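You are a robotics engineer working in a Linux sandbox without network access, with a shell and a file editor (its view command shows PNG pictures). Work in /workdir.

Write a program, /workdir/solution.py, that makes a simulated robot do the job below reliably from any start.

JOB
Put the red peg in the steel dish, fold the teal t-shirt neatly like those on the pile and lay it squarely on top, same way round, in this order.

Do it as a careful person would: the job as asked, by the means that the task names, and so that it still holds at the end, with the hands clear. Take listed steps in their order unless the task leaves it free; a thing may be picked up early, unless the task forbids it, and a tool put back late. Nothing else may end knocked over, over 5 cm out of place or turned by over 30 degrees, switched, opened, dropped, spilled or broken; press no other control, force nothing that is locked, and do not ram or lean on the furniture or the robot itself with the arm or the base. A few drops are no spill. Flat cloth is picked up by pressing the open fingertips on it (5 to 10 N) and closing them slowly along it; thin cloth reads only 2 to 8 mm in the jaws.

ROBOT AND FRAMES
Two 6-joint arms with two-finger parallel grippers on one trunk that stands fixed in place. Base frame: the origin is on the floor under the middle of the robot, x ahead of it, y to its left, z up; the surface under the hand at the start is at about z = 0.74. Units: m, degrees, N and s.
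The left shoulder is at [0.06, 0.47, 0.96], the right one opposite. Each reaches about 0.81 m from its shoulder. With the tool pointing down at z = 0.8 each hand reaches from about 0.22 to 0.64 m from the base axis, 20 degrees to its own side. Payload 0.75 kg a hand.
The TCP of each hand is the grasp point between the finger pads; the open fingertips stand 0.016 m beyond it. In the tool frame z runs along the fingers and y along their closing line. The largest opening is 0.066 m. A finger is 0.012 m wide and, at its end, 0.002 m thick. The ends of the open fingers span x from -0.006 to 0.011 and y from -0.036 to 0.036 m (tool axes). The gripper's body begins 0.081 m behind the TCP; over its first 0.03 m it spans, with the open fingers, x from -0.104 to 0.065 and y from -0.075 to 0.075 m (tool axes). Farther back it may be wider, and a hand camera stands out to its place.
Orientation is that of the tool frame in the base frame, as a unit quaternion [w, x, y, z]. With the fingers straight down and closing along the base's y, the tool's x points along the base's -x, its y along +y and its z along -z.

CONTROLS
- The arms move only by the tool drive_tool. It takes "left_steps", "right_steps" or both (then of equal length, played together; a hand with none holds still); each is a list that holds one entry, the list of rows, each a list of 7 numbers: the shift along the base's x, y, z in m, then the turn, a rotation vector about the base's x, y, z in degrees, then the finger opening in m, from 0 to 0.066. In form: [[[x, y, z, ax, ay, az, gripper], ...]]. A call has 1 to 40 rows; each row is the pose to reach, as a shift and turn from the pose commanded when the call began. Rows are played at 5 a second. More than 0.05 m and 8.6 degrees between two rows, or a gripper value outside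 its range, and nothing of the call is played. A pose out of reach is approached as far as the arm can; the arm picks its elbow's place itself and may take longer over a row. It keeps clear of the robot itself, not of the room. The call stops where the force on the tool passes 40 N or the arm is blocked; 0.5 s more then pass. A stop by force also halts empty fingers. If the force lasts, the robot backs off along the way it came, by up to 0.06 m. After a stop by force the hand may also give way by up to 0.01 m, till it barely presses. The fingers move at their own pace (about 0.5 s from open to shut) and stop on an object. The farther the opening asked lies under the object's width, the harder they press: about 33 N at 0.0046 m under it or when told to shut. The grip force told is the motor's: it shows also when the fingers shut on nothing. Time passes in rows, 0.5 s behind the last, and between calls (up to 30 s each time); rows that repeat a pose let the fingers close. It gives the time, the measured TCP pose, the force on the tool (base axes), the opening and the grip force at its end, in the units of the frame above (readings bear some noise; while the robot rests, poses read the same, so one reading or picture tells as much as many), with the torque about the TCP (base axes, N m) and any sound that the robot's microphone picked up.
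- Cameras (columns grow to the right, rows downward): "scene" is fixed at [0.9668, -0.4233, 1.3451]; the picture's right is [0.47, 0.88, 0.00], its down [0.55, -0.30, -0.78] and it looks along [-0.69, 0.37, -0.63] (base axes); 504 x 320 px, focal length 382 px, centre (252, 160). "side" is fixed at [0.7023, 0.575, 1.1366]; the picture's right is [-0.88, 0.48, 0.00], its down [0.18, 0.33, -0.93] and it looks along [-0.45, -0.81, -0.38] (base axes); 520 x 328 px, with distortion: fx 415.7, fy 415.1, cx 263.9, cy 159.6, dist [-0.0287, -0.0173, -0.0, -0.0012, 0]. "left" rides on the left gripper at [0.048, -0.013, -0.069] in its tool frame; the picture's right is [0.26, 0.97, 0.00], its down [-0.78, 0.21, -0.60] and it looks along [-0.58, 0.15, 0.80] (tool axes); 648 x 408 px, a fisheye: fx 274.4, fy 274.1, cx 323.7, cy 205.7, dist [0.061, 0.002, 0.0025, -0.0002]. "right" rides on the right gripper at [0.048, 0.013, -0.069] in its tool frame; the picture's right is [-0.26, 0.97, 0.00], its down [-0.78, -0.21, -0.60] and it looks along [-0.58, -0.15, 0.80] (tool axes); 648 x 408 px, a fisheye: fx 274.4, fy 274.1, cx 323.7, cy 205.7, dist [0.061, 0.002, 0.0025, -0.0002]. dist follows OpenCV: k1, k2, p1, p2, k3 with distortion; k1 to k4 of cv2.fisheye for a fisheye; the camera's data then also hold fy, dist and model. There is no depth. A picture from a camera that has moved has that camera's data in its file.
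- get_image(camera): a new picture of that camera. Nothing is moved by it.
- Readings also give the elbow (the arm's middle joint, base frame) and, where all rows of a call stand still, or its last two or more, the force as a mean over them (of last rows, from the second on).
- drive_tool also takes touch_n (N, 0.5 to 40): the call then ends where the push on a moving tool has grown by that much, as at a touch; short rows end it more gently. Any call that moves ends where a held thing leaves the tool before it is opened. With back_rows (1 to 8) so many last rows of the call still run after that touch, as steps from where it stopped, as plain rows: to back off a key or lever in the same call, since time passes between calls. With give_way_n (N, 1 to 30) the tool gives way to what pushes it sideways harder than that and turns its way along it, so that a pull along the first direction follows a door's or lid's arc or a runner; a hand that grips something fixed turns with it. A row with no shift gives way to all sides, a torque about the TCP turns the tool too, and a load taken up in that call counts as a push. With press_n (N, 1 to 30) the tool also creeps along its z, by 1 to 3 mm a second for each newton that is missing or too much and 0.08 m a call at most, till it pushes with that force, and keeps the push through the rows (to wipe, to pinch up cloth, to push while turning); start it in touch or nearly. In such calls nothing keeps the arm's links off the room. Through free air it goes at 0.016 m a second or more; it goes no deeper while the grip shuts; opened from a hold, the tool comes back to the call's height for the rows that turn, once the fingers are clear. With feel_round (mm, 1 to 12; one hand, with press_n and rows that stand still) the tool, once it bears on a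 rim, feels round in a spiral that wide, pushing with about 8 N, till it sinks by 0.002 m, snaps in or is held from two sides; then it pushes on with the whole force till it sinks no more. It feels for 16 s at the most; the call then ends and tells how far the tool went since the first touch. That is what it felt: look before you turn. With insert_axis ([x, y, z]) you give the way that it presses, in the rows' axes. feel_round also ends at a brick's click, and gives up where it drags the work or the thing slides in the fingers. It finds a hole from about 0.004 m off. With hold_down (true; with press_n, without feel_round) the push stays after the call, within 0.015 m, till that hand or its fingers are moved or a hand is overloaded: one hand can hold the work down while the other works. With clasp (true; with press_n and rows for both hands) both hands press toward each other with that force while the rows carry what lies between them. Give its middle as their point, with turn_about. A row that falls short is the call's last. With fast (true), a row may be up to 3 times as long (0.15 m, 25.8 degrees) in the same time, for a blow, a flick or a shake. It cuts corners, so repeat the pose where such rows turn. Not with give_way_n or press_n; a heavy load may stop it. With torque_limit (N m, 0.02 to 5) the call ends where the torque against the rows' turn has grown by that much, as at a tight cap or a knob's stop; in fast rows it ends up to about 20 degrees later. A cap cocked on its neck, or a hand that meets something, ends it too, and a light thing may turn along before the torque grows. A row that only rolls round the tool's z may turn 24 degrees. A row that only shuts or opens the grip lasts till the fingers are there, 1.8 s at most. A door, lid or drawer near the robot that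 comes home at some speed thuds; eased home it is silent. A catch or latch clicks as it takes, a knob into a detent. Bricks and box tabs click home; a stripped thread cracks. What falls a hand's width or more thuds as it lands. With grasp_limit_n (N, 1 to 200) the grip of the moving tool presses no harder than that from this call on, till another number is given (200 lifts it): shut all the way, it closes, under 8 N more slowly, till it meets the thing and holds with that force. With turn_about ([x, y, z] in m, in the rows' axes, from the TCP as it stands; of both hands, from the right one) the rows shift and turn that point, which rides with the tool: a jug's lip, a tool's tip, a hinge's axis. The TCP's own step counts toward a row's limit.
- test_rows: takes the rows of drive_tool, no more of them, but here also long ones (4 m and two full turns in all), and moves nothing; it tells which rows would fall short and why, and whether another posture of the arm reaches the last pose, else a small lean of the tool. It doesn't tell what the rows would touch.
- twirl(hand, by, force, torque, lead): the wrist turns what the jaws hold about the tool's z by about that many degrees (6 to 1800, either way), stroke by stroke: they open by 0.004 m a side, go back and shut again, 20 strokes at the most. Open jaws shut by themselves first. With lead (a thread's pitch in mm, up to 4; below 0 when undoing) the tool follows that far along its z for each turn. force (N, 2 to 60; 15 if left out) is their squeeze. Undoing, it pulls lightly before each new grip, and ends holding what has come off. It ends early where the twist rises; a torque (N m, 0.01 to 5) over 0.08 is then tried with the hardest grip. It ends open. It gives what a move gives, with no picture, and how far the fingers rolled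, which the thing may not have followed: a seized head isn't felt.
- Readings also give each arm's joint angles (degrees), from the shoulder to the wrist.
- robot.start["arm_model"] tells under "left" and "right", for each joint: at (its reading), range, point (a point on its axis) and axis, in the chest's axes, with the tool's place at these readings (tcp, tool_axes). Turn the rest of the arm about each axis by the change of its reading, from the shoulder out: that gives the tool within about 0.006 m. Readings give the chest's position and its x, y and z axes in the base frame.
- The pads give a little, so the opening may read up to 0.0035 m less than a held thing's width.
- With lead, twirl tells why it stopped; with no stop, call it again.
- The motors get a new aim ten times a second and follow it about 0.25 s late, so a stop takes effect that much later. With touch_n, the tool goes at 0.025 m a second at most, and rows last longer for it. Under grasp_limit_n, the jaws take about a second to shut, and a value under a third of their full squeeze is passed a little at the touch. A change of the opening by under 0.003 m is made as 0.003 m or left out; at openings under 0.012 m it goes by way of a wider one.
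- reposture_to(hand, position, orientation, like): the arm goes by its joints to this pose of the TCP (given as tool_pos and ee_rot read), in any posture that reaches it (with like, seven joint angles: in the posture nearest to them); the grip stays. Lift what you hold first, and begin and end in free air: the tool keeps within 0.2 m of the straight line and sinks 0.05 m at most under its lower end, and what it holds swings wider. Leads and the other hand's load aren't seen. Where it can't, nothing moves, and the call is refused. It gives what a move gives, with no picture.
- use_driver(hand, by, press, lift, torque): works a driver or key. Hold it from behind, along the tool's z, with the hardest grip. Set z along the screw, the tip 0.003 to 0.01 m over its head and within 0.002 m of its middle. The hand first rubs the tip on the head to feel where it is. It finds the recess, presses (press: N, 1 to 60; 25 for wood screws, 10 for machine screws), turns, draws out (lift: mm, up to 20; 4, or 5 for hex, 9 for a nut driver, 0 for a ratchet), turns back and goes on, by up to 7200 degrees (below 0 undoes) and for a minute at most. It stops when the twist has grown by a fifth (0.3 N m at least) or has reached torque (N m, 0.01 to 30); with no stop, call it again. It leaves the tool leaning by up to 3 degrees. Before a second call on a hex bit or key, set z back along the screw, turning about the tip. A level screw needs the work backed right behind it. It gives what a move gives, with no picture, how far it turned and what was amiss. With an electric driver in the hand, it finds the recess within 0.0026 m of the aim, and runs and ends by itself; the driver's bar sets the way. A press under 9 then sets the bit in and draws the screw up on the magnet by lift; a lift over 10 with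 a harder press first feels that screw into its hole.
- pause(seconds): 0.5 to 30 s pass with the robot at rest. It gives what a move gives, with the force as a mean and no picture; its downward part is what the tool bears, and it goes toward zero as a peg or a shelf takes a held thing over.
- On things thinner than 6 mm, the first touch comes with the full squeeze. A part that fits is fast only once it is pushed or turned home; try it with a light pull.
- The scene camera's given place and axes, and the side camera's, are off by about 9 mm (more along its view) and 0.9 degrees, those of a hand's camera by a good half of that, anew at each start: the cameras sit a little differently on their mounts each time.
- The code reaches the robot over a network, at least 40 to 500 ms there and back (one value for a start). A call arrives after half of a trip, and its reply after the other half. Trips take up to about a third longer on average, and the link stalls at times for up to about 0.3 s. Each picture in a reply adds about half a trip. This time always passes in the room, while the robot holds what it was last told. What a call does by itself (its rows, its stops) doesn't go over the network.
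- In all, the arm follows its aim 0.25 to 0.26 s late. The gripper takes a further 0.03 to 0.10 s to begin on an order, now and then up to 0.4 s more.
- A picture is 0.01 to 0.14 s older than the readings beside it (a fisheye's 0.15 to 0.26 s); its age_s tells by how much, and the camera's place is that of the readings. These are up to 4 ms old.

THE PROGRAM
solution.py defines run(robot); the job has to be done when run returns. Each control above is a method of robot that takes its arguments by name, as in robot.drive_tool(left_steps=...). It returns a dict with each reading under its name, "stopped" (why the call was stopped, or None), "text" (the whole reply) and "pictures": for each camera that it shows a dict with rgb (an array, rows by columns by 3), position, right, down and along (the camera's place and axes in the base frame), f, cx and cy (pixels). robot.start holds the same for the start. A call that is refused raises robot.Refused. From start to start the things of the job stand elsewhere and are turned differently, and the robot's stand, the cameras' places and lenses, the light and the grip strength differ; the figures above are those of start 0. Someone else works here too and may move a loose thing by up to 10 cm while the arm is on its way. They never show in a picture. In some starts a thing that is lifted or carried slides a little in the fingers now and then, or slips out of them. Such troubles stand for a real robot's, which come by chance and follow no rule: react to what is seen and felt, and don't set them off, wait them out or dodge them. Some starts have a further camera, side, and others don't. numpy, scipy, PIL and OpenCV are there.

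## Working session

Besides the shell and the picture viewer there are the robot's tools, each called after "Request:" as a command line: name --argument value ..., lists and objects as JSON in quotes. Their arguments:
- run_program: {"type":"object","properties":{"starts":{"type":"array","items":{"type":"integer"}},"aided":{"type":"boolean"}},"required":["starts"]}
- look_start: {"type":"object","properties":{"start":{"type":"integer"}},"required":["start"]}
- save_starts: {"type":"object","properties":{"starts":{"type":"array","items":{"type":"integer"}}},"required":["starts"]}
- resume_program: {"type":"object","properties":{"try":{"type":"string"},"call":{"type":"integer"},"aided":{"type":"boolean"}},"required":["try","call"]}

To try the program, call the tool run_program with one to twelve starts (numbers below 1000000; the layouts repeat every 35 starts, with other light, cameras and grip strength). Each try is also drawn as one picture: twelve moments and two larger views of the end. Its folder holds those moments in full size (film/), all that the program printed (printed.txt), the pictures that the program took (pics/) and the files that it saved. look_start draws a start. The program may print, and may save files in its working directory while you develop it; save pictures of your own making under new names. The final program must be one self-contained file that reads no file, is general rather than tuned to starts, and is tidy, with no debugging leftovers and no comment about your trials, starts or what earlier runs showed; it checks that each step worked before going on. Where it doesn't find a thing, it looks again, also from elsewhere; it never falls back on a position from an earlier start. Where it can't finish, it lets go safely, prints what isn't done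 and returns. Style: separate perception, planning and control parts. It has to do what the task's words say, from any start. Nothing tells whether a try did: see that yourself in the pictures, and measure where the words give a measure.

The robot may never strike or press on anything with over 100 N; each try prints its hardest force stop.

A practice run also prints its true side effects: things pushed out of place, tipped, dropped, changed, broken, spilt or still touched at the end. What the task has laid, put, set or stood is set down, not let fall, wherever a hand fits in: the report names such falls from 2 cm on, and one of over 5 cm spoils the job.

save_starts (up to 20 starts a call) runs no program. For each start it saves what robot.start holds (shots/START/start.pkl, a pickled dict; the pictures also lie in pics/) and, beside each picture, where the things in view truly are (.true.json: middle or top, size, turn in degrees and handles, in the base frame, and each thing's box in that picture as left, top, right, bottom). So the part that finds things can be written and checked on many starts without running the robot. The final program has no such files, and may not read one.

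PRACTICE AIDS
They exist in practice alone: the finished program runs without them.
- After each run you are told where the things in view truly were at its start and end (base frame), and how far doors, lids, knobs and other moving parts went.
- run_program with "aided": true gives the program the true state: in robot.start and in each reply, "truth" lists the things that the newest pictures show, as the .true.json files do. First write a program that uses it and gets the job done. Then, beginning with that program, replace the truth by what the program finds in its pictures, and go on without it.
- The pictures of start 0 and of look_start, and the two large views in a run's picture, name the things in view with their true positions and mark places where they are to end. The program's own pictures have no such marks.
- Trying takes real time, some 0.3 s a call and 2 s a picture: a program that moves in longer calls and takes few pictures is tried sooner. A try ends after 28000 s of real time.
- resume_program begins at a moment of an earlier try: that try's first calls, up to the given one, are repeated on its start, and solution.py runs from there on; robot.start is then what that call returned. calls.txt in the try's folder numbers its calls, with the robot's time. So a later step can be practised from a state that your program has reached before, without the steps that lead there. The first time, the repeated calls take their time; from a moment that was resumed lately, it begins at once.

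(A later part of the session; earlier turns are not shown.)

View /workdir/viz/m1.png

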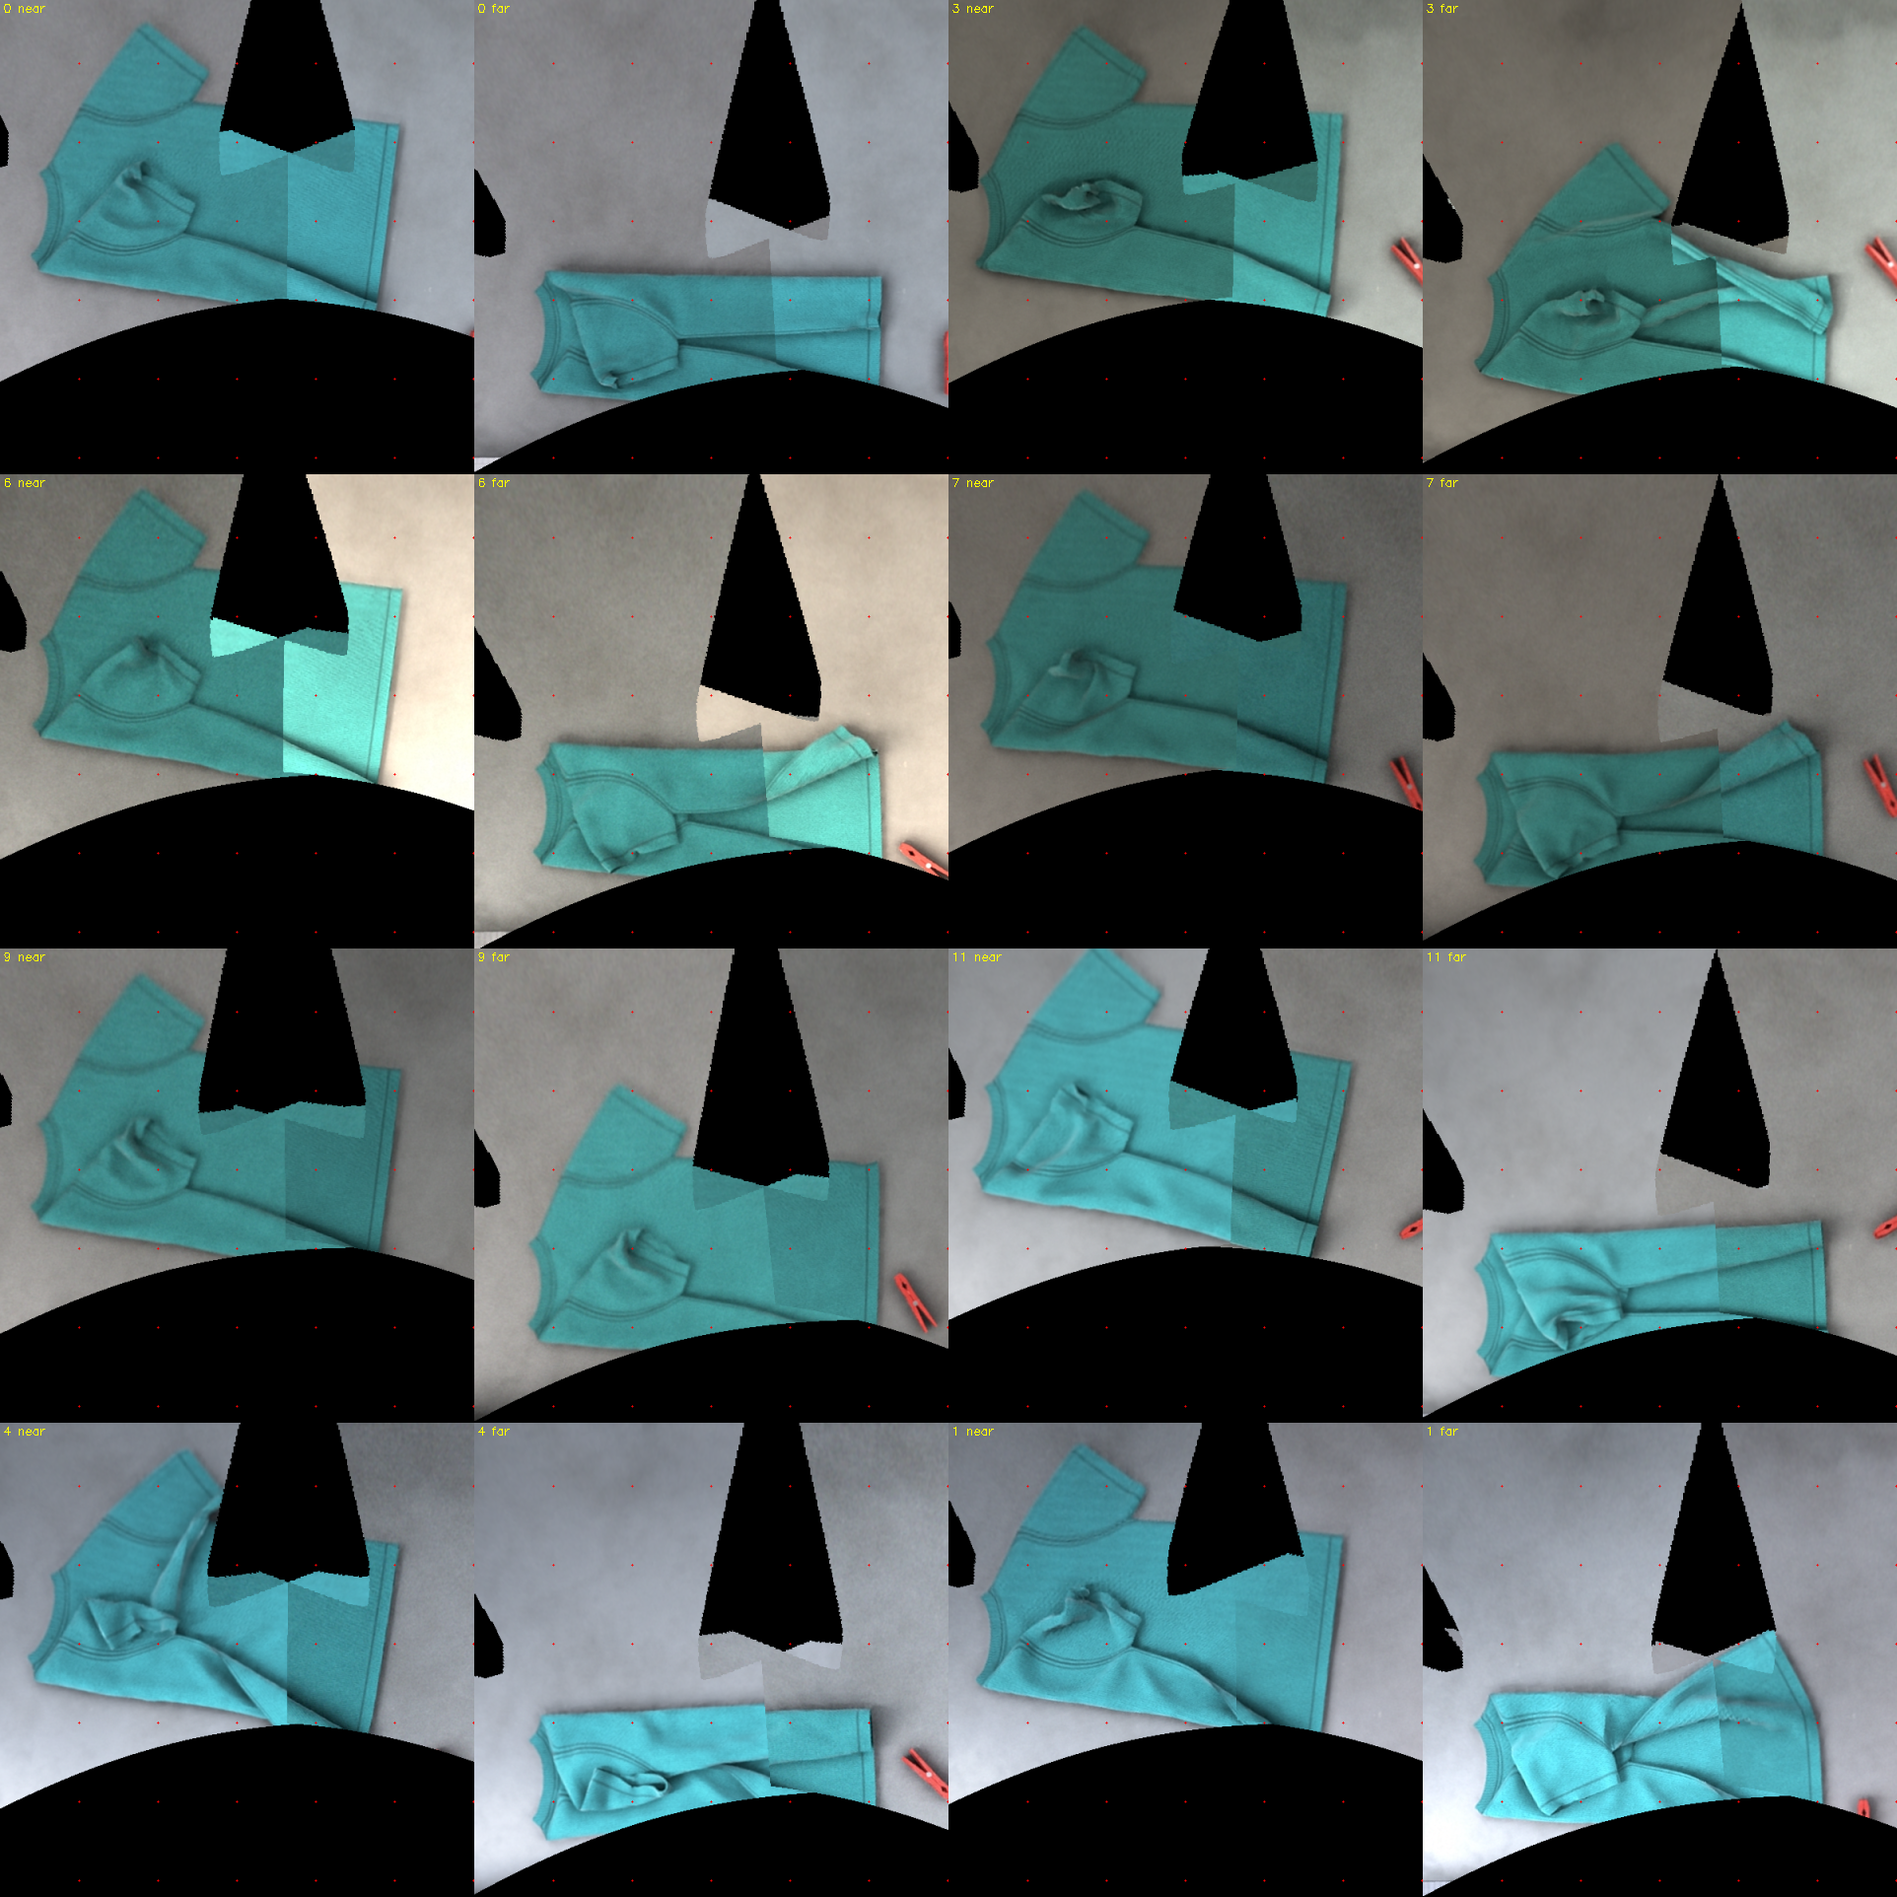

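```bash
cd /workdir && ls && wc -l src/*.py dev/*.py tools/*.py && cat src/00_head.py
```

```text
dev
pics
runs
shots
solution.py
src
start0
tools
viz
  155 src/00_head.py
  294 src/10_see.py
   97 src/20_plan.py
  118 src/30_ctl.py
   55 dev/dbg.py
   27 dev/e1.py
   19 dev/e2.py
   46 dev/e3.py
   65 dev/e4.py
   11 dev/e5.py
   34 dev/fold.py
   46 dev/lib0.py
   64 dev/lib1.py
  134 dev/lib2.py
    1 dev/starts.py
   80 dev/x1.py
   40 tools/dry.py
   30 tools/fingerfit.py
   40 tools/fingerfit2.py
   28 tools/fitcam.py
   61 tools/geo.py
   25 tools/kin.py
    8 tools/load.py
   19 tools/montage.py
   10 tools/show.py
   14 tools/t_cal.py
   20 tools/t_cal2.py
   10 tools/t_smoke.py
   14 tools/tab.py
   22 tools/top.py
 1587 total
"""Put the red peg in the steel dish, fold the teal t-shirt and lay it on the pile.

Parts: geometry, perception (pictures to outlines), planning (outlines to hand paths),
control (hand paths to robot calls) and the job itself, which checks each step.
"""
from collections import namedtuple

import cv2
import numpy as np
from scipy.ndimage import map_coordinates
from scipy.optimize import least_squares
from scipy.spatial.transform import Rotation

HANDS = ("left", "right")
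TABLE = 0.74
OPEN = 0.066


class GiveUp(Exception):
    """The job cannot be carried on."""


# ======================================================================================
# Geometry
# ======================================================================================

Pose = namedtuple("Pose", "tcp axes opening")
FINGERTIP = np.array([0.0043, 0.0, 0.016])


def turn(rotation_vector):
    return Rotation.from_rotvec(rotation_vector, degrees=True).as_matrix()


def turn_between(start, end):
    return Rotation.from_matrix(end @ start.T).as_rotvec(degrees=True)


def heading(degrees):
    return np.array([np.cos(np.radians(degrees)), np.sin(np.radians(degrees))])


def bearing(vector):
    return np.degrees(np.arctan2(vector[1], vector[0]))


def wrap(degrees, period=360.0):
    return (degrees + period / 2) % period - period / 2


class Frame:
    """A place and a direction on the table: s runs along it and t to its left."""

    def __init__(self, origin, angle):
        self.origin = np.array(origin[:2], float)
        self.angle = float(angle)
        self.along = heading(angle)
        self.across = heading(angle + 90)

    def __call__(self, s, t):
        return self.origin + s * self.along + t * self.across

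    def place(self, points):
        return self.origin + np.asarray(points) @ np.array([self.along, self.across])

    def local(self, points):
        return (np.asarray(points)[..., :2] - self.origin) @ np.array([self.along, self.across]).T

    def moved(self, s, t, angle=0.0, pivot=(0.0, 0.0)):
        """This frame turned about one of its own points and shifted along its own axes."""
        centre = self(pivot[0] + s, pivot[1] + t)
        return Frame(centre - Frame((0, 0), self.angle + angle)(*pivot), self.angle + angle)


def rectangle(s0, s1, t0, t1):
    return np.array([(s0, t0), (s1, t0), (s1, t1), (s0, t1)])


def cut(polygon, start, end):
    """The part of a polygon to the left of the line through two points."""
    offset, line = polygon - start, np.subtract(end, start)
    side = line[0] * offset[:, 1] - line[1] * offset[:, 0]
    kept = []
    for a, b, side_a, side_b in zip(polygon, np.roll(polygon, -1, 0), side, np.roll(side, -1)):
        if side_a >= 0:
            kept.append(a)
        if side_a * side_b < 0:
            kept.append(a + (b - a) * side_a / (side_a - side_b))
    return np.array(kept) if len(kept) > 2 else polygon


def outside_by(points, polygon):
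    """Signed distance of points from an anticlockwise polygon, positive outside it."""
    edge = np.roll(polygon, -1, 0) - polygon
    offset = points[:, None] - polygon
    share = np.clip((offset * edge).sum(-1) / ((edge * edge).sum(-1) + 1e-12), 0, 1)
    gap = np.linalg.norm(offset - share[..., None] * edge, axis=-1).min(1)
    straddles = (offset[..., 1] >= 0) != (offset[..., 1] >= edge[:, 1])
    left_of = (edge[:, 0] * offset[..., 1] - edge[:, 1] * offset[..., 0]) * edge[:, 1] > 0
    return np.where((straddles & left_of).sum(1) % 2 == 1, -gap, gap)


class Chain:
    """An arm's kinematics, from the model that the robot gives."""

    JOINTS = [0, 1, 3, 4, 5, 6]

    def __init__(self, start, hand):
        model, chest = start["arm_model"][hand], np.array(start["chest position"])
        self.zero, self.limits, self.points, self.axes = (
            np.array(model[key], float)[self.JOINTS] for key in ("at", "range", "point", "axis"))
        self.points += chest
        self.axes /= np.linalg.norm(self.axes, axis=1, keepdims=True)
        self.tcp = np.array(model["tcp"]) + chest
        self.tool = Rotation.from_matrix(np.array(model["tool_axes"]).T).as_matrix()

    def forward(self, joints):
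        """The TCP, the tool's axes and their change (m and rad) for a radian of each joint."""
        rotation, shift, axes, points = np.eye(3), np.zeros(3), [], []
        for axis, point, step in zip(self.axes, self.points, turn(self.axes * (joints - self.zero)[:, None])):
            axes.append(rotation @ axis)
            points.append(rotation @ point + shift)
            shift = shift + rotation @ (point - step @ point)
            rotation = rotation @ step
        tcp = rotation @ self.tcp + shift
        return tcp, rotation @ self.tool, np.vstack([np.cross(axes, tcp - np.array(points)).T, np.array(axes).T])

    def inverse(self, pose, joints):
        """Joint angles near the given ones for a pose, and by how far they miss it."""
        weight = np.repeat([1.0, 0.2], 3)
        for _ in range(60):
            tcp, axes, jacobian = self.forward(joints)
            miss = np.r_[pose.tcp - tcp, np.radians(turn_between(axes, pose.axes))] * weight
            if np.linalg.norm(miss) < 1e-4:
                break
            jacobian = jacobian * weight[:, None]
            pull = jacobian.T @ miss
            free = np.where(pull > 0, joints < self.limits[:, 1], joints > self.limits[:, 0])
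            jacobian = jacobian * free
            damping = 1e-4 + 0.2 * np.linalg.norm(miss)
            step = np.degrees(np.linalg.solve(jacobian.T @ jacobian + damping * np.eye(6), jacobian.T @ miss))
            joints = np.clip(joints + step * min(1, 10 / np.abs(step).max()), *self.limits.T)
        return joints, np.linalg.norm(miss)


def nudged(pose, change):
    """A pose changed by a shift (m) and a turn (rad)."""
    return Pose(pose.tcp + change[:3], turn(np.degrees(change[3:])) @ pose.axes, pose.opening)


def blend(a, b, share):
    return Pose(a.tcp + share * (b.tcp - a.tcp), turn(share * turn_between(a.axes, b.axes)) @ a.axes,
                a.opening + share * (b.opening - a.opening))
```

```bash
cd /workdir && cat src/10_see.py
```

```text
# ======================================================================================
# Perception
# ======================================================================================

# A finger's outline near its end, and a hull of all of it, from its inner face (tool axes).
FINGER_EDGES = np.array([[(-0.0145, 0.0037, -0.025), (-0.0005, 0, 0.016)],
                         [(-0.0005, 0, 0.016), (0.009, 0, 0.016)],
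                         [(0.009, 0.002, 0.016), (0.0183, 0.0167, -0.025)]])
FINGER_HULLS = (
    np.vstack([FINGER_EDGES.reshape(-1, 3), [(-0.032, 0.008, -0.075), (0.026, 0.03, -0.06), (0.026, 0.006, -0.06)]]),
    np.array([(x, y, z) for x in (-0.02, 0.021) for y, z in
              ((0.012, -0.025), (0.021, -0.024), (0.04, -0.03), (0.052, -0.05), (0.05, -0.08), (0.01, -0.08))]))

# The right half of a t-shirt's outline, from the middle of its hem to the nape.
HALF_SHIRT = np.array([(0, 0), (0, -0.167), (0.261, -0.167), (0.247, -0.207), (0.338, -0.259), (0.347, -0.253),
                       (0.40, -0.167), (0.438, -0.072), (0.452, -0.054), (0.442, -0.04), (0.437, -0.02), (0.436, 0)])
SHIRT = np.vstack([HALF_SHIRT, HALF_SHIRT[-2:0:-1] * [1, -1]])


class HandEye:
    """How a hand and its camera truly lie, against what the motors tell."""

    # Likely sizes of the joints' offsets and of their sag (degrees), and of the arm's own shift (m).
    SPREADS = [1, 1, 1, 2.5, 2, 2.5] + [0.7, 0.7, 0.7, 1.0] + [0.006] * 3

    def __init__(self):
        self.values = np.zeros(len(self.SPREADS))
        self.mount = np.zeros(3)

    def error(self, jacobian):
        offsets = self.values[:6] + np.r_[0, self.values[6:10], 0] * jacobian[2] / 0.4
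        return jacobian @ np.radians(offsets) + np.r_[self.values[10:], 0, 0, 0]


class View:
    """One picture of a hand's fisheye camera."""

    def __init__(self, picture, reading, jacobian, eye):
        self.rgb = picture["rgb"]
        self.reading, self.jacobian, self.eye = reading, jacobian, eye
        self.focal = np.array([picture["f"], picture.get("fy", picture["f"])])
        self.centre = np.array([picture["cx"], picture["cy"]])
        self.distortion = np.array(picture["dist"][:4])
        self.lens = (np.array(picture["position"]) - reading.tcp) @ reading.axes
        self.lens_axes = np.array([picture[key] for key in ("right", "down", "along")]) @ reading.axes
        self.colour = cv2.GaussianBlur(self.rgb.astype(np.float32), (0, 0), 0.8)
        self._clear = None

    @property
    def pose(self):
        return nudged(self.reading, self.eye.error(self.jacobian))

    def _bend(self, angle):
        return 1 + sum(k * angle ** (2 * i + 2) for i, k in enumerate(self.distortion))

    def pixels_of_tool(self, points):
        ray = (points - self.lens - self.eye.mount) @ self.lens_axes.T
        radius = np.maximum(np.linalg.norm(ray[..., :2], axis=-1, keepdims=True), 1e-9)
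        angle = np.minimum(np.arctan2(radius, ray[..., 2:]), 1.9)
        return ray[..., :2] / radius * angle * self._bend(angle) * self.focal + self.centre

    def pixels(self, points):
        pose = self.pose
        return self.pixels_of_tool((points - pose.tcp) @ pose.axes)

    def tool_rays(self, pixels):
        flat = (pixels - self.centre) / self.focal
        bent = np.maximum(np.linalg.norm(flat, axis=-1, keepdims=True), 1e-9)
        angle = bent
        for _ in range(6):
            angle = bent / self._bend(angle)
        return np.concatenate([flat / bent * np.sin(angle), np.cos(angle)], -1) @ self.lens_axes

    def cast(self, tool_rays):
        """The lens's place and these rays in the base frame."""
        pose = self.pose
        return pose.tcp + pose.axes @ (self.lens + self.eye.mount), tool_rays @ pose.axes.T

    @property
    def clear(self):
        """Mask of the pixels that show neither the own fingers nor the lens's dark rim."""
        if self._clear is None:
            hidden = np.zeros(self.rgb.shape[:2], np.uint8)
            share = np.linspace(0, 1, 7)[:, None, None, None]
            for hull in FINGER_HULLS:
                for side in (-1, 1):
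                    corners = (hull + [0, self.reading.opening / 2, 0]) * [1, side, 1]
                    lines = (corners[:, None] * share + corners * (1 - share)).reshape(-1, 3)
                    cv2.fillConvexPoly(hidden, cv2.convexHull(self.pixels_of_tool(lines).astype(np.int32)), 1)
            rows, columns = np.indices(hidden.shape)
            hidden[np.hypot(columns - self.centre[0], rows - self.centre[1]) > 0.48 * hidden.shape[1]] = 1
            hidden[[0, -1]] = 1
            self._clear = cv2.dilate(hidden, np.ones((11, 11))) == 0
        return self._clear

    def teal(self):
        red, green, blue = np.moveaxis(self.colour, -1, 0)
        return (np.minimum(green, blue) - red) / (green + 12) > 0.2

    def border(self, mask, count=300):
        """Rays (tool axes) through the border of a mask's large blobs, where nothing hides it."""
        contours = cv2.findContours(mask.astype(np.uint8), cv2.RETR_EXTERNAL, cv2.CHAIN_APPROX_NONE)[0]
        points = np.vstack([c[:, 0] for c in contours if cv2.contourArea(c) > 300] + [np.zeros((0, 2), int)])
        value = self.colour.max(-1)
        robot = (value < 0.45 * np.median(value[self.clear])) & ~mask
        robot = cv2.dilate(cv2.morphologyEx(robot.astype(np.uint8), cv2.MORPH_OPEN, np.ones((7, 7))), np.ones((9, 9)))
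        points = points[(self.clear & (robot == 0))[points[:, 1], points[:, 0]]]
        rays = self.tool_rays(points.astype(float))
        rays = rays[self.cast(rays)[1][:, 2] < -0.25]
        return rays[::max(1, len(rays) // count)]

    def sample(self, image, points):
        """An image's values at points of the room, and whether each is in plain sight."""
        pixel = np.round(self.pixels(points)).astype(int)
        column = np.clip(pixel[..., 0], 0, image.shape[1] - 1)
        row = np.clip(pixel[..., 1], 0, image.shape[0] - 1)
        return image[row, column], self.clear[row, column]


def on_level(lens, rays, z):
    return lens[:2] + rays[..., :2] * (z - lens[2]) / np.minimum(rays[..., 2:], -0.05)


def lifted(points, z):
    return np.concatenate([points, np.full_like(points[..., :1], z)], -1)


def find_mount(views):
    """The camera's offset on its hand, from where the open fingers show against the brighter room."""
    view = views[0]
    light = np.log(np.max([v.colour.max(-1) for v in views], 0) + 10)
    share = np.linspace(0.08, 0.92, 12)[:, None]
    points, normals = [], []
    for side in (-1, 1):
        edges = (FINGER_EDGES + [0, view.reading.opening / 2, 0]) * [1, side, 1]
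        inside = view.pixels_of_tool(edges.mean((0, 1)))
        for start, end in edges:
            points.append(start + share * (end - start))
            pixel = view.pixels_of_tool(points[-1])
            normal = np.gradient(pixel, axis=0)[:, ::-1] * [1, -1]
            normal *= np.sign(((pixel - inside) * normal).sum(1, keepdims=True))
            normals.append(normal / np.linalg.norm(normal, axis=1, keepdims=True))
    points, normals = np.vstack(points), np.vstack(normals)
    grid = np.indices((9, 9, 9)).reshape(3, -1).T - 4
    offset = np.zeros(3)
    for step, reach in ((0.0025, 5.0), (0.001, 2.5), (0.0004, 1.5)):
        offsets = offset + grid * step
        pixel = view.pixels_of_tool(points - offsets[:, None])
        outer, inner = (map_coordinates(light, np.moveaxis((pixel + k * normals)[..., ::-1], -1, 0), order=1,
                                        mode="nearest") for k in (reach, -reach))
        score = np.clip(outer - inner, -0.6, 0.6).mean(1) - 160 * (offsets ** 2).sum(1)
        offset = offsets[score.argmax()]
    return view.eye.mount + offset


class Plan:
    """A grid over the table, on which what several views show is put together."""

    def __init__(self, frame=Frame((0, 0), 0), s=(0.1, 0.86), t=(-0.7, 0.6), cell=0.004):
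        self.frame, self.cell = frame, cell
        self.local = np.stack(np.meshgrid(np.arange(*s, cell), np.arange(*t, cell), indexing="ij"), -1)
        self.points = frame.place(self.local)

    def votes(self, views, masks, z):
        """From 1 where all views show the mask to -1 where none does; 0 where unseen."""
        total, weight = np.zeros((2, *self.points.shape[:2]))
        points = lifted(self.points, z)
        for view, mask in zip(views, masks):
            hit, seen = view.sample(mask, points)
            ray = points - view.cast(np.zeros(3))[0]
            share = seen * (np.abs(ray[..., 2]) / np.linalg.norm(ray, axis=-1)) ** 4
            total += share * np.where(hit, 1, -1)
            weight += share
        return total / (weight + 0.01)

    def best_match(self, votes, polygon, angles):
        """The frame in which a polygon covers the votes best."""
        middle = (polygon.max(0) + polygon.min(0)) / 2
        half = int(np.linalg.norm(polygon - middle, axis=1).max() / self.cell) + 2
        best = (-np.inf, None)
        for angle in angles:
            stamp = np.zeros((2 * half + 1,) * 2, np.float32)
            corners = Frame((0, 0), angle - self.frame.angle).place(polygon - middle) / self.cell + half
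            cv2.fillPoly(stamp, [np.round(corners[:, ::-1]).astype(np.int32)], 1)
            score = cv2.filter2D(votes.astype(np.float32), -1, stamp, borderType=cv2.BORDER_CONSTANT)
            cell = np.unravel_index(score.argmax(), score.shape)
            if score[cell] > best[0]:
                best = (score[cell], Frame(self.points[cell], angle).moved(*-middle))
        return best[1]


def misses(view, rays, frame, polygon, height=0.0, base=TABLE):
    """By about how many pixels rays pass outside the silhouette of a polygon of some height."""
    lens, rays = view.cast(rays)
    levels = (0.002,) if height == 0 else (0.002 + 0.15 * height, 0.85 * height)
    gap = np.min([outside_by(frame.local(on_level(lens, rays, base + z)), polygon) for z in levels], 0)
    return gap * view.focal[0] * np.abs(rays[:, 2]) ** 1.5 / (lens[2] - base)


def fit(errors, spreads, widths=(12, 4, 1.5)):
    """Values near zero (within their spreads) that make most of the pixel errors small."""
    spreads = np.array(spreads, float)
    values = np.zeros(len(spreads))
    for width in widths:
        def residuals(x):
            error = errors(x * spreads)
            return np.r_[0.3 * np.sign(error) * np.sqrt(np.log1p((error / width) ** 2)) * 1.5, x]
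        values = least_squares(residuals, values, diff_step=None, max_nfev=25, xtol=1e-3, ftol=1e-4).x
    return values * spreads


def calibrate(views, eyes):
    """Find the spread-out shirt and both hands' errors together; gives it and the fit's quality."""
    masks = [view.teal() for view in views]
    plan = Plan()
    guess = plan.best_match(plan.votes(views, masks, TABLE), SHIRT, range(-180, 180, 6))
    borders = [view.border(mask, 120) for view, mask in zip(views, masks)]

    def adopt(x):
        for eye, values in zip(eyes, np.split(x[4:], len(eyes))):
            eye.values = values
        return guess.moved(x[0], x[1], x[2], (0.22, 0)), 1 + x[3]

    def errors(x):
        frame, scale = adopt(x)
        return np.concatenate([misses(v, b, frame, SHIRT * scale) for v, b in zip(views, borders)])

    x = fit(errors, [0.05, 0.05, 10, 0.01] + HandEye.SPREADS * len(eyes))
    return Garment(*adopt(x)), np.mean(np.abs(errors(x)) < 2.5)


class Garment:
    """The shirt as it lies: its frame (at the middle of the hem, toward the collar) and its folds.

    A fold is told by where it passes the two ends of the part that is left: "left" and "right" by
    their t at the hem and at the shoulder, "waist" by its s at the right and at the left.
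    """

    def __init__(self, frame, scale, folds=None):
        self.frame, self.scale, self.folds = frame, scale, dict(folds or {})
        self.length = SHIRT[:, 0].max() * scale

    def but(self, frame=None, **folds):
        return Garment(frame or self.frame, self.scale, {**self.folds, **folds})

    @property
    def thickness(self):
        return (0.0, 0.010, 0.012, 0.028)[len(self.folds)]

    @property
    def outline(self):
        outline = SHIRT * self.scale
        for name, (a, b) in self.folds.items():
            line = {"left": ((self.length, b), (0, a)), "right": ((0, a), (self.length, b)),
                    "waist": ((b, 0.1), (a, -0.1))}[name]
            outline = cut(outline, *line)
        return outline


def align(views, guess, near=None, reach=0.03, slack=0.015, base=TABLE):
    """Fit a garment to what the views show, or only round one of its points; gives it and the fit's quality."""
    pivot = guess.outline.mean(0) if near is None else np.array(near)
    borders = []
    for view in views:
        rays = view.border(view.teal(), 600)
        if near is not None:
            rays = rays[np.linalg.norm(guess.frame.local(on_level(*view.cast(rays), base)) - pivot, axis=1) < 0.1]
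        borders.append(rays[::max(1, len(rays) // 200)])
    if sum(map(len, borders)) < 20:
        return guess, 0.0

    def adopt(x):
        folds = {name: fold + x[3 + 2 * i:5 + 2 * i] for i, (name, fold) in enumerate(guess.folds.items())}
        return guess.but(guess.frame.moved(*x[:3], pivot), **folds)

    def errors(x):
        shirt = adopt(x)
        outline = shirt.outline
        return np.concatenate([misses(view, rays, shirt.frame, outline, shirt.thickness, base)
                               for view, rays in zip(views, borders)])

    spreads = [reach, reach, 8 if near is None else 2] + [slack] * 2 * len(guess.folds)
    x = fit(errors, spreads, (15, 5, 2) if near is None else (25, 8, 4))
    return adopt(x), np.mean(np.abs(errors(x)) < (4 if near is None else 8))


def search(views, guess, angles=range(-30, 31, 3)):
    """Find a garment anywhere on the table, turned about as guessed."""
    plan = Plan()
    votes = plan.votes(views, [view.teal() for view in views], TABLE + guess.thickness / 2)
    frame = plan.best_match(votes, guess.outline, [guess.frame.angle + angle for angle in angles])
    return align(views, guess.but(frame))
```

```bash
cd /workdir && cat src/20_plan.py src/30_ctl.py
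```

```text
# ======================================================================================
# Planning
# ======================================================================================

SHOULDERS = {"left": np.array([0.06, 0.47]), "right": np.array([0.06, -0.47])}
WRIST_REACH = 0.555
WRIST_TO_TIP = 0.21


def tip_pose(spot, height, axes, opening):
    """The pose with the fingertips over a spot and the lowest of them so high above the table."""
    rise = 0.005 * abs(axes[2, 0]) + opening / 2 * abs(axes[2, 1])
    return Pose(np.r_[spot, TABLE + height + rise] - axes @ FINGERTIP, axes, opening)


def tool_axes(yaw, tilt=0.0, lean=0.0):
    """Fingers down, with the camera facing yaw; tilt swings them that way and lean to the left of it."""
    return Rotation.from_euler("ZYX", [yaw, -tilt, lean], degrees=True).as_matrix() @ np.diag([-1.0, 1.0, -1.0])


def hand_pose(spot, height, yaw, tilt=0.0, lean=0.0, opening=OPEN):
    return tip_pose(spot, height, tool_axes(yaw, tilt, lean), opening)


def reaching_pose(hand, spot, height, yaw, opening=0.0):
    """Like hand_pose, but slanted away from the shoulder as far as the reach needs."""
    away = np.subtract(spot, SHOULDERS[hand])
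    distance = np.linalg.norm(away)
    slant = np.degrees(np.arcsin(np.clip((distance - WRIST_REACH + 0.015) / WRIST_TO_TIP, 0, 0.75)))
    return tip_pose(spot, height, turn(slant * np.array([away[1], -away[0], 0]) / distance) @ tool_axes(yaw), opening)


def slide_paths(start, end, spots, yaws, heights):
    """Fingertip paths that come down on cloth, press on it and take it from one frame to another."""
    pivot = np.mean(list(spots.values()), 0)
    angle = wrap(end.angle - start.angle)
    shift = start.local(end(*pivot)) - pivot
    count = int(max(2, np.linalg.norm(shift) / 0.02, abs(angle) / 5.5))
    paths = {}
    for hand, spot in spots.items():
        spread = (np.array(spot) - pivot) * 0.02

        def at(share, height):
            frame = start.moved(*shift * share, angle * share, pivot)
            return reaching_pose(hand, frame(*(spot + spread * share)), height, yaws[hand] + angle * share)

        top, press = heights
        paths[hand] = ([at(0, top + 0.045)], [at(0, top + 0.02), at(0, top + 0.003), at(0, press), at(0, press)]
                       + [at(share, press) for share in np.linspace(0, 1, count + 1)[1:]]
                       + [at(1, press), at(1, top + 0.02), at(1, top + 0.06)])
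    return paths


class EdgeGrip:
    """A pinch across the cloth's edge: one finger pins the cloth, the other sweeps the edge against it."""

    def __init__(self, hand, edge, inward, facing, least_tilt, bite, opening=0.045, lean=5.0):
        self.hand, self.edge, self.inward, self.facing = hand, np.array(edge), inward, facing
        self.least_tilt, self.bite, self.opening, self.lean = least_tilt, bite, opening, lean
        self.spot = self.edge + bite * heading(inward)
        self.tilt = self.tilt_for([self.edge, self.spot], lean)

    def axes(self, tilt, lean, twist=0.0):
        """A positive lean points the fingers inward."""
        return tool_axes(self.inward + twist + 90 * self.facing, tilt, -self.facing * lean)

    def tilt_for(self, spots, lean, twist=0.0):
        """The least tilt along the edge that brings these spots into reach."""
        for tilt in np.sign(self.least_tilt) * np.arange(abs(self.least_tilt), 40):
            wrists = np.array(spots) - WRIST_TO_TIP * self.axes(tilt, lean, twist)[:2, 2]
            if np.linalg.norm(wrists - SHOULDERS[self.hand], axis=1).max() < WRIST_REACH:
                break
        return tilt

    def at_edge(self, height, opening=None):
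        opening = self.opening if opening is None else opening
        return tip_pose(self.spot - opening / 2 * heading(self.inward), height, self.axes(self.tilt, self.lean), opening)

    def carry(self, points, lean, twist=0.0):
        """Poses through points (x, y, height), turning evenly until the fingers lean back."""
        points = np.array(points)
        tilt = self.tilt_for([points[-1, :2], points[-1, :2] + 0.02 * heading(self.inward)], -lean, twist)
        shares = np.clip((points[:, :2] - self.spot) @ heading(self.inward)
                         / ((points[-1, :2] - self.spot) @ heading(self.inward)), 0, 1)
        return [tip_pose(point[:2], point[2], self.axes(self.tilt + share * (tilt - self.tilt),
                                                        self.lean - share * (lean + self.lean), share * twist), 0.0)
                for point, share in zip(points, shares)]


def arch(start, end, rise, height):
    """Points on half an ellipse from a spot on the table to a height over another."""
    angles = np.linspace(0, np.pi, 13)[1:]
    shares = (1 - np.cos(angles)) / 2
    heights = 0.004 + shares * (height - 0.004) + rise * np.linalg.norm(end - start) / 2 * np.sin(angles)
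    return np.c_[start + shares[:, None] * (end - start), heights]


# ======================================================================================
# Control
# ======================================================================================

class Arm:
    """One arm: where it is, where it is aimed, and what must be commanded to get it there."""

    # The joints trail their command by about this much (degrees), as their friction holds them back.
    LAG = np.array([0.25, 1.1, 0.9, 0.7, 0.6, 0.5])

    def __init__(self, hand, start):
        self.hand = hand
        self.chain = Chain(start, hand)
        self.eye = HandEye()
        self.read(start)
        self.lag = np.zeros(6)
        self.sent = self.reading
        self.stay()

    def read(self, reply):
        w, x, y, z = reply[self.hand + "_ee_rot"]
        self.reading = Pose(np.array(reply[self.hand + "_tool_pos"], float),
                            Rotation.from_quat([x, y, z, w]).as_matrix(),
                            float(np.clip(reply[self.hand + "_width"], 0, OPEN)))
        self.joints = np.array(reply[self.hand + "_joint angles"], float)[Chain.JOINTS]
        self.jacobian = self.chain.forward(self.joints)[2]
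        self.force = np.array(reply[self.hand + "_wrist_force"])

    @property
    def pose(self):
        return nudged(self.reading, self.eye.error(self.jacobian))

    @property
    def tip(self):
        pose = self.pose
        return pose.tcp + pose.axes @ FINGERTIP

    def stay(self, opening=None):
        """Aim at where the hand is."""
        self.aim = self.pose._replace(opening=self.reading.opening if opening is None else opening)
        self.aim_joints, self.aim_jacobian = self.joints, self.jacobian

    def command_for(self, pose):
        """Aim at the next pose; gives the command that makes up for the arm's errors and friction."""
        told = nudged(pose, -self.eye.error(self.aim_jacobian))
        joints = self.chain.inverse(told, self.aim_joints)[0]
        self.lag = np.clip(self.lag + 2 * (joints - self.aim_joints), -self.LAG, self.LAG)
        self.aim, self.aim_joints, self.aim_jacobian = pose, joints, self.chain.forward(joints)[2]
        return nudged(pose, self.aim_jacobian @ np.radians(self.lag) - self.eye.error(self.aim_jacobian))

    def rows_for(self, poses):
        origin, rows = self.sent, []
        for pose in poses:
            command = self.command_for(pose)
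            shift, twist = command.tcp - self.sent.tcp, turn_between(self.sent.axes, command.axes)
            shift *= min(1, 0.049 / (np.linalg.norm(shift) + 1e-9))
            twist *= min(1, 8.4 / (np.linalg.norm(twist) + 1e-9))
            self.sent = nudged(self.sent, np.r_[shift, np.radians(twist)])
            rows.append([*map(float, self.sent.tcp - origin.tcp), *map(float, turn_between(origin.axes, self.sent.axes)),
                         float(np.clip(pose.opening, 0, OPEN))])
        return rows

    def learn(self, share):
        """Let later commands make up for a share of what the hand has missed its command by."""
        felt = nudged(self.reading, self.aim_jacobian @ np.radians(self.lag))
        miss = np.r_[felt.tcp - self.sent.tcp, np.radians(turn_between(self.sent.axes, felt.axes))]
        self.sent = nudged(self.sent, share * miss)


class Rig:
    """Both arms and their cameras."""

    def __init__(self, robot):
        self.robot = robot
        self.arms = {hand: Arm(hand, robot.start) for hand in HANDS}

    def __getitem__(self, hand):
        return self.arms[hand]

    def _note(self, reply):
        self.reply = reply
        for arm in self.arms.values():
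            arm.read(reply)

    def view(self, hand, reply=None):
        reply = reply or self.robot.get_image(camera=hand)
        self.shown = reply
        arm = self[hand]
        return View(reply["pictures"][hand], arm.reading, arm.jacobian, arm.eye)

    def move(self, paths, step=0.045, twist=8.0, rows=1, touching=False, **options):
        """Move hands together along lists of poses of equal length; tells whether they got through."""
        paths = {hand: [self[hand].aim] + (path if isinstance(path, list) else [path]) for hand, path in paths.items()}
        poses = {hand: [] for hand in paths}
        for legs in zip(*(zip(path, path[1:]) for path in paths.values())):
            count = int(np.ceil(max(rows, *(np.linalg.norm(b.tcp - a.tcp) / step for a, b in legs),
                                    *(np.linalg.norm(turn_between(a.axes, b.axes)) / twist for a, b in legs)) - 1e-6))
            for hand, (a, b) in zip(paths, legs):
                poses[hand] += [blend(a, b, (k + 1) / count) for k in range(count)]
        for first in range(0, len(poses[next(iter(poses))]), 40):
            steps = {hand + "_steps": [self[hand].rows_for(poses[hand][first:first + 40])] for hand in poses}
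            self._note(self.robot.drive_tool(**steps, **options))
            halted = bool(self.reply["stopped"]) or "out of reach" in self.reply["text"]
            for hand in poses:
                if halted:
                    self[hand].stay(self[hand].aim.opening)
                if halted or not touching:
                    self[hand].learn(1.0 if halted else 0.6)
            if halted:
                return False
        return True

    def aims(self, hands, shift=(0, 0, 0), opening=None):
        """The hands' aims, shifted or with another opening."""
        return {hand: Pose(self[hand].aim.tcp + shift, self[hand].aim.axes,
                           self[hand].aim.opening if opening is None else opening) for hand in hands}
```

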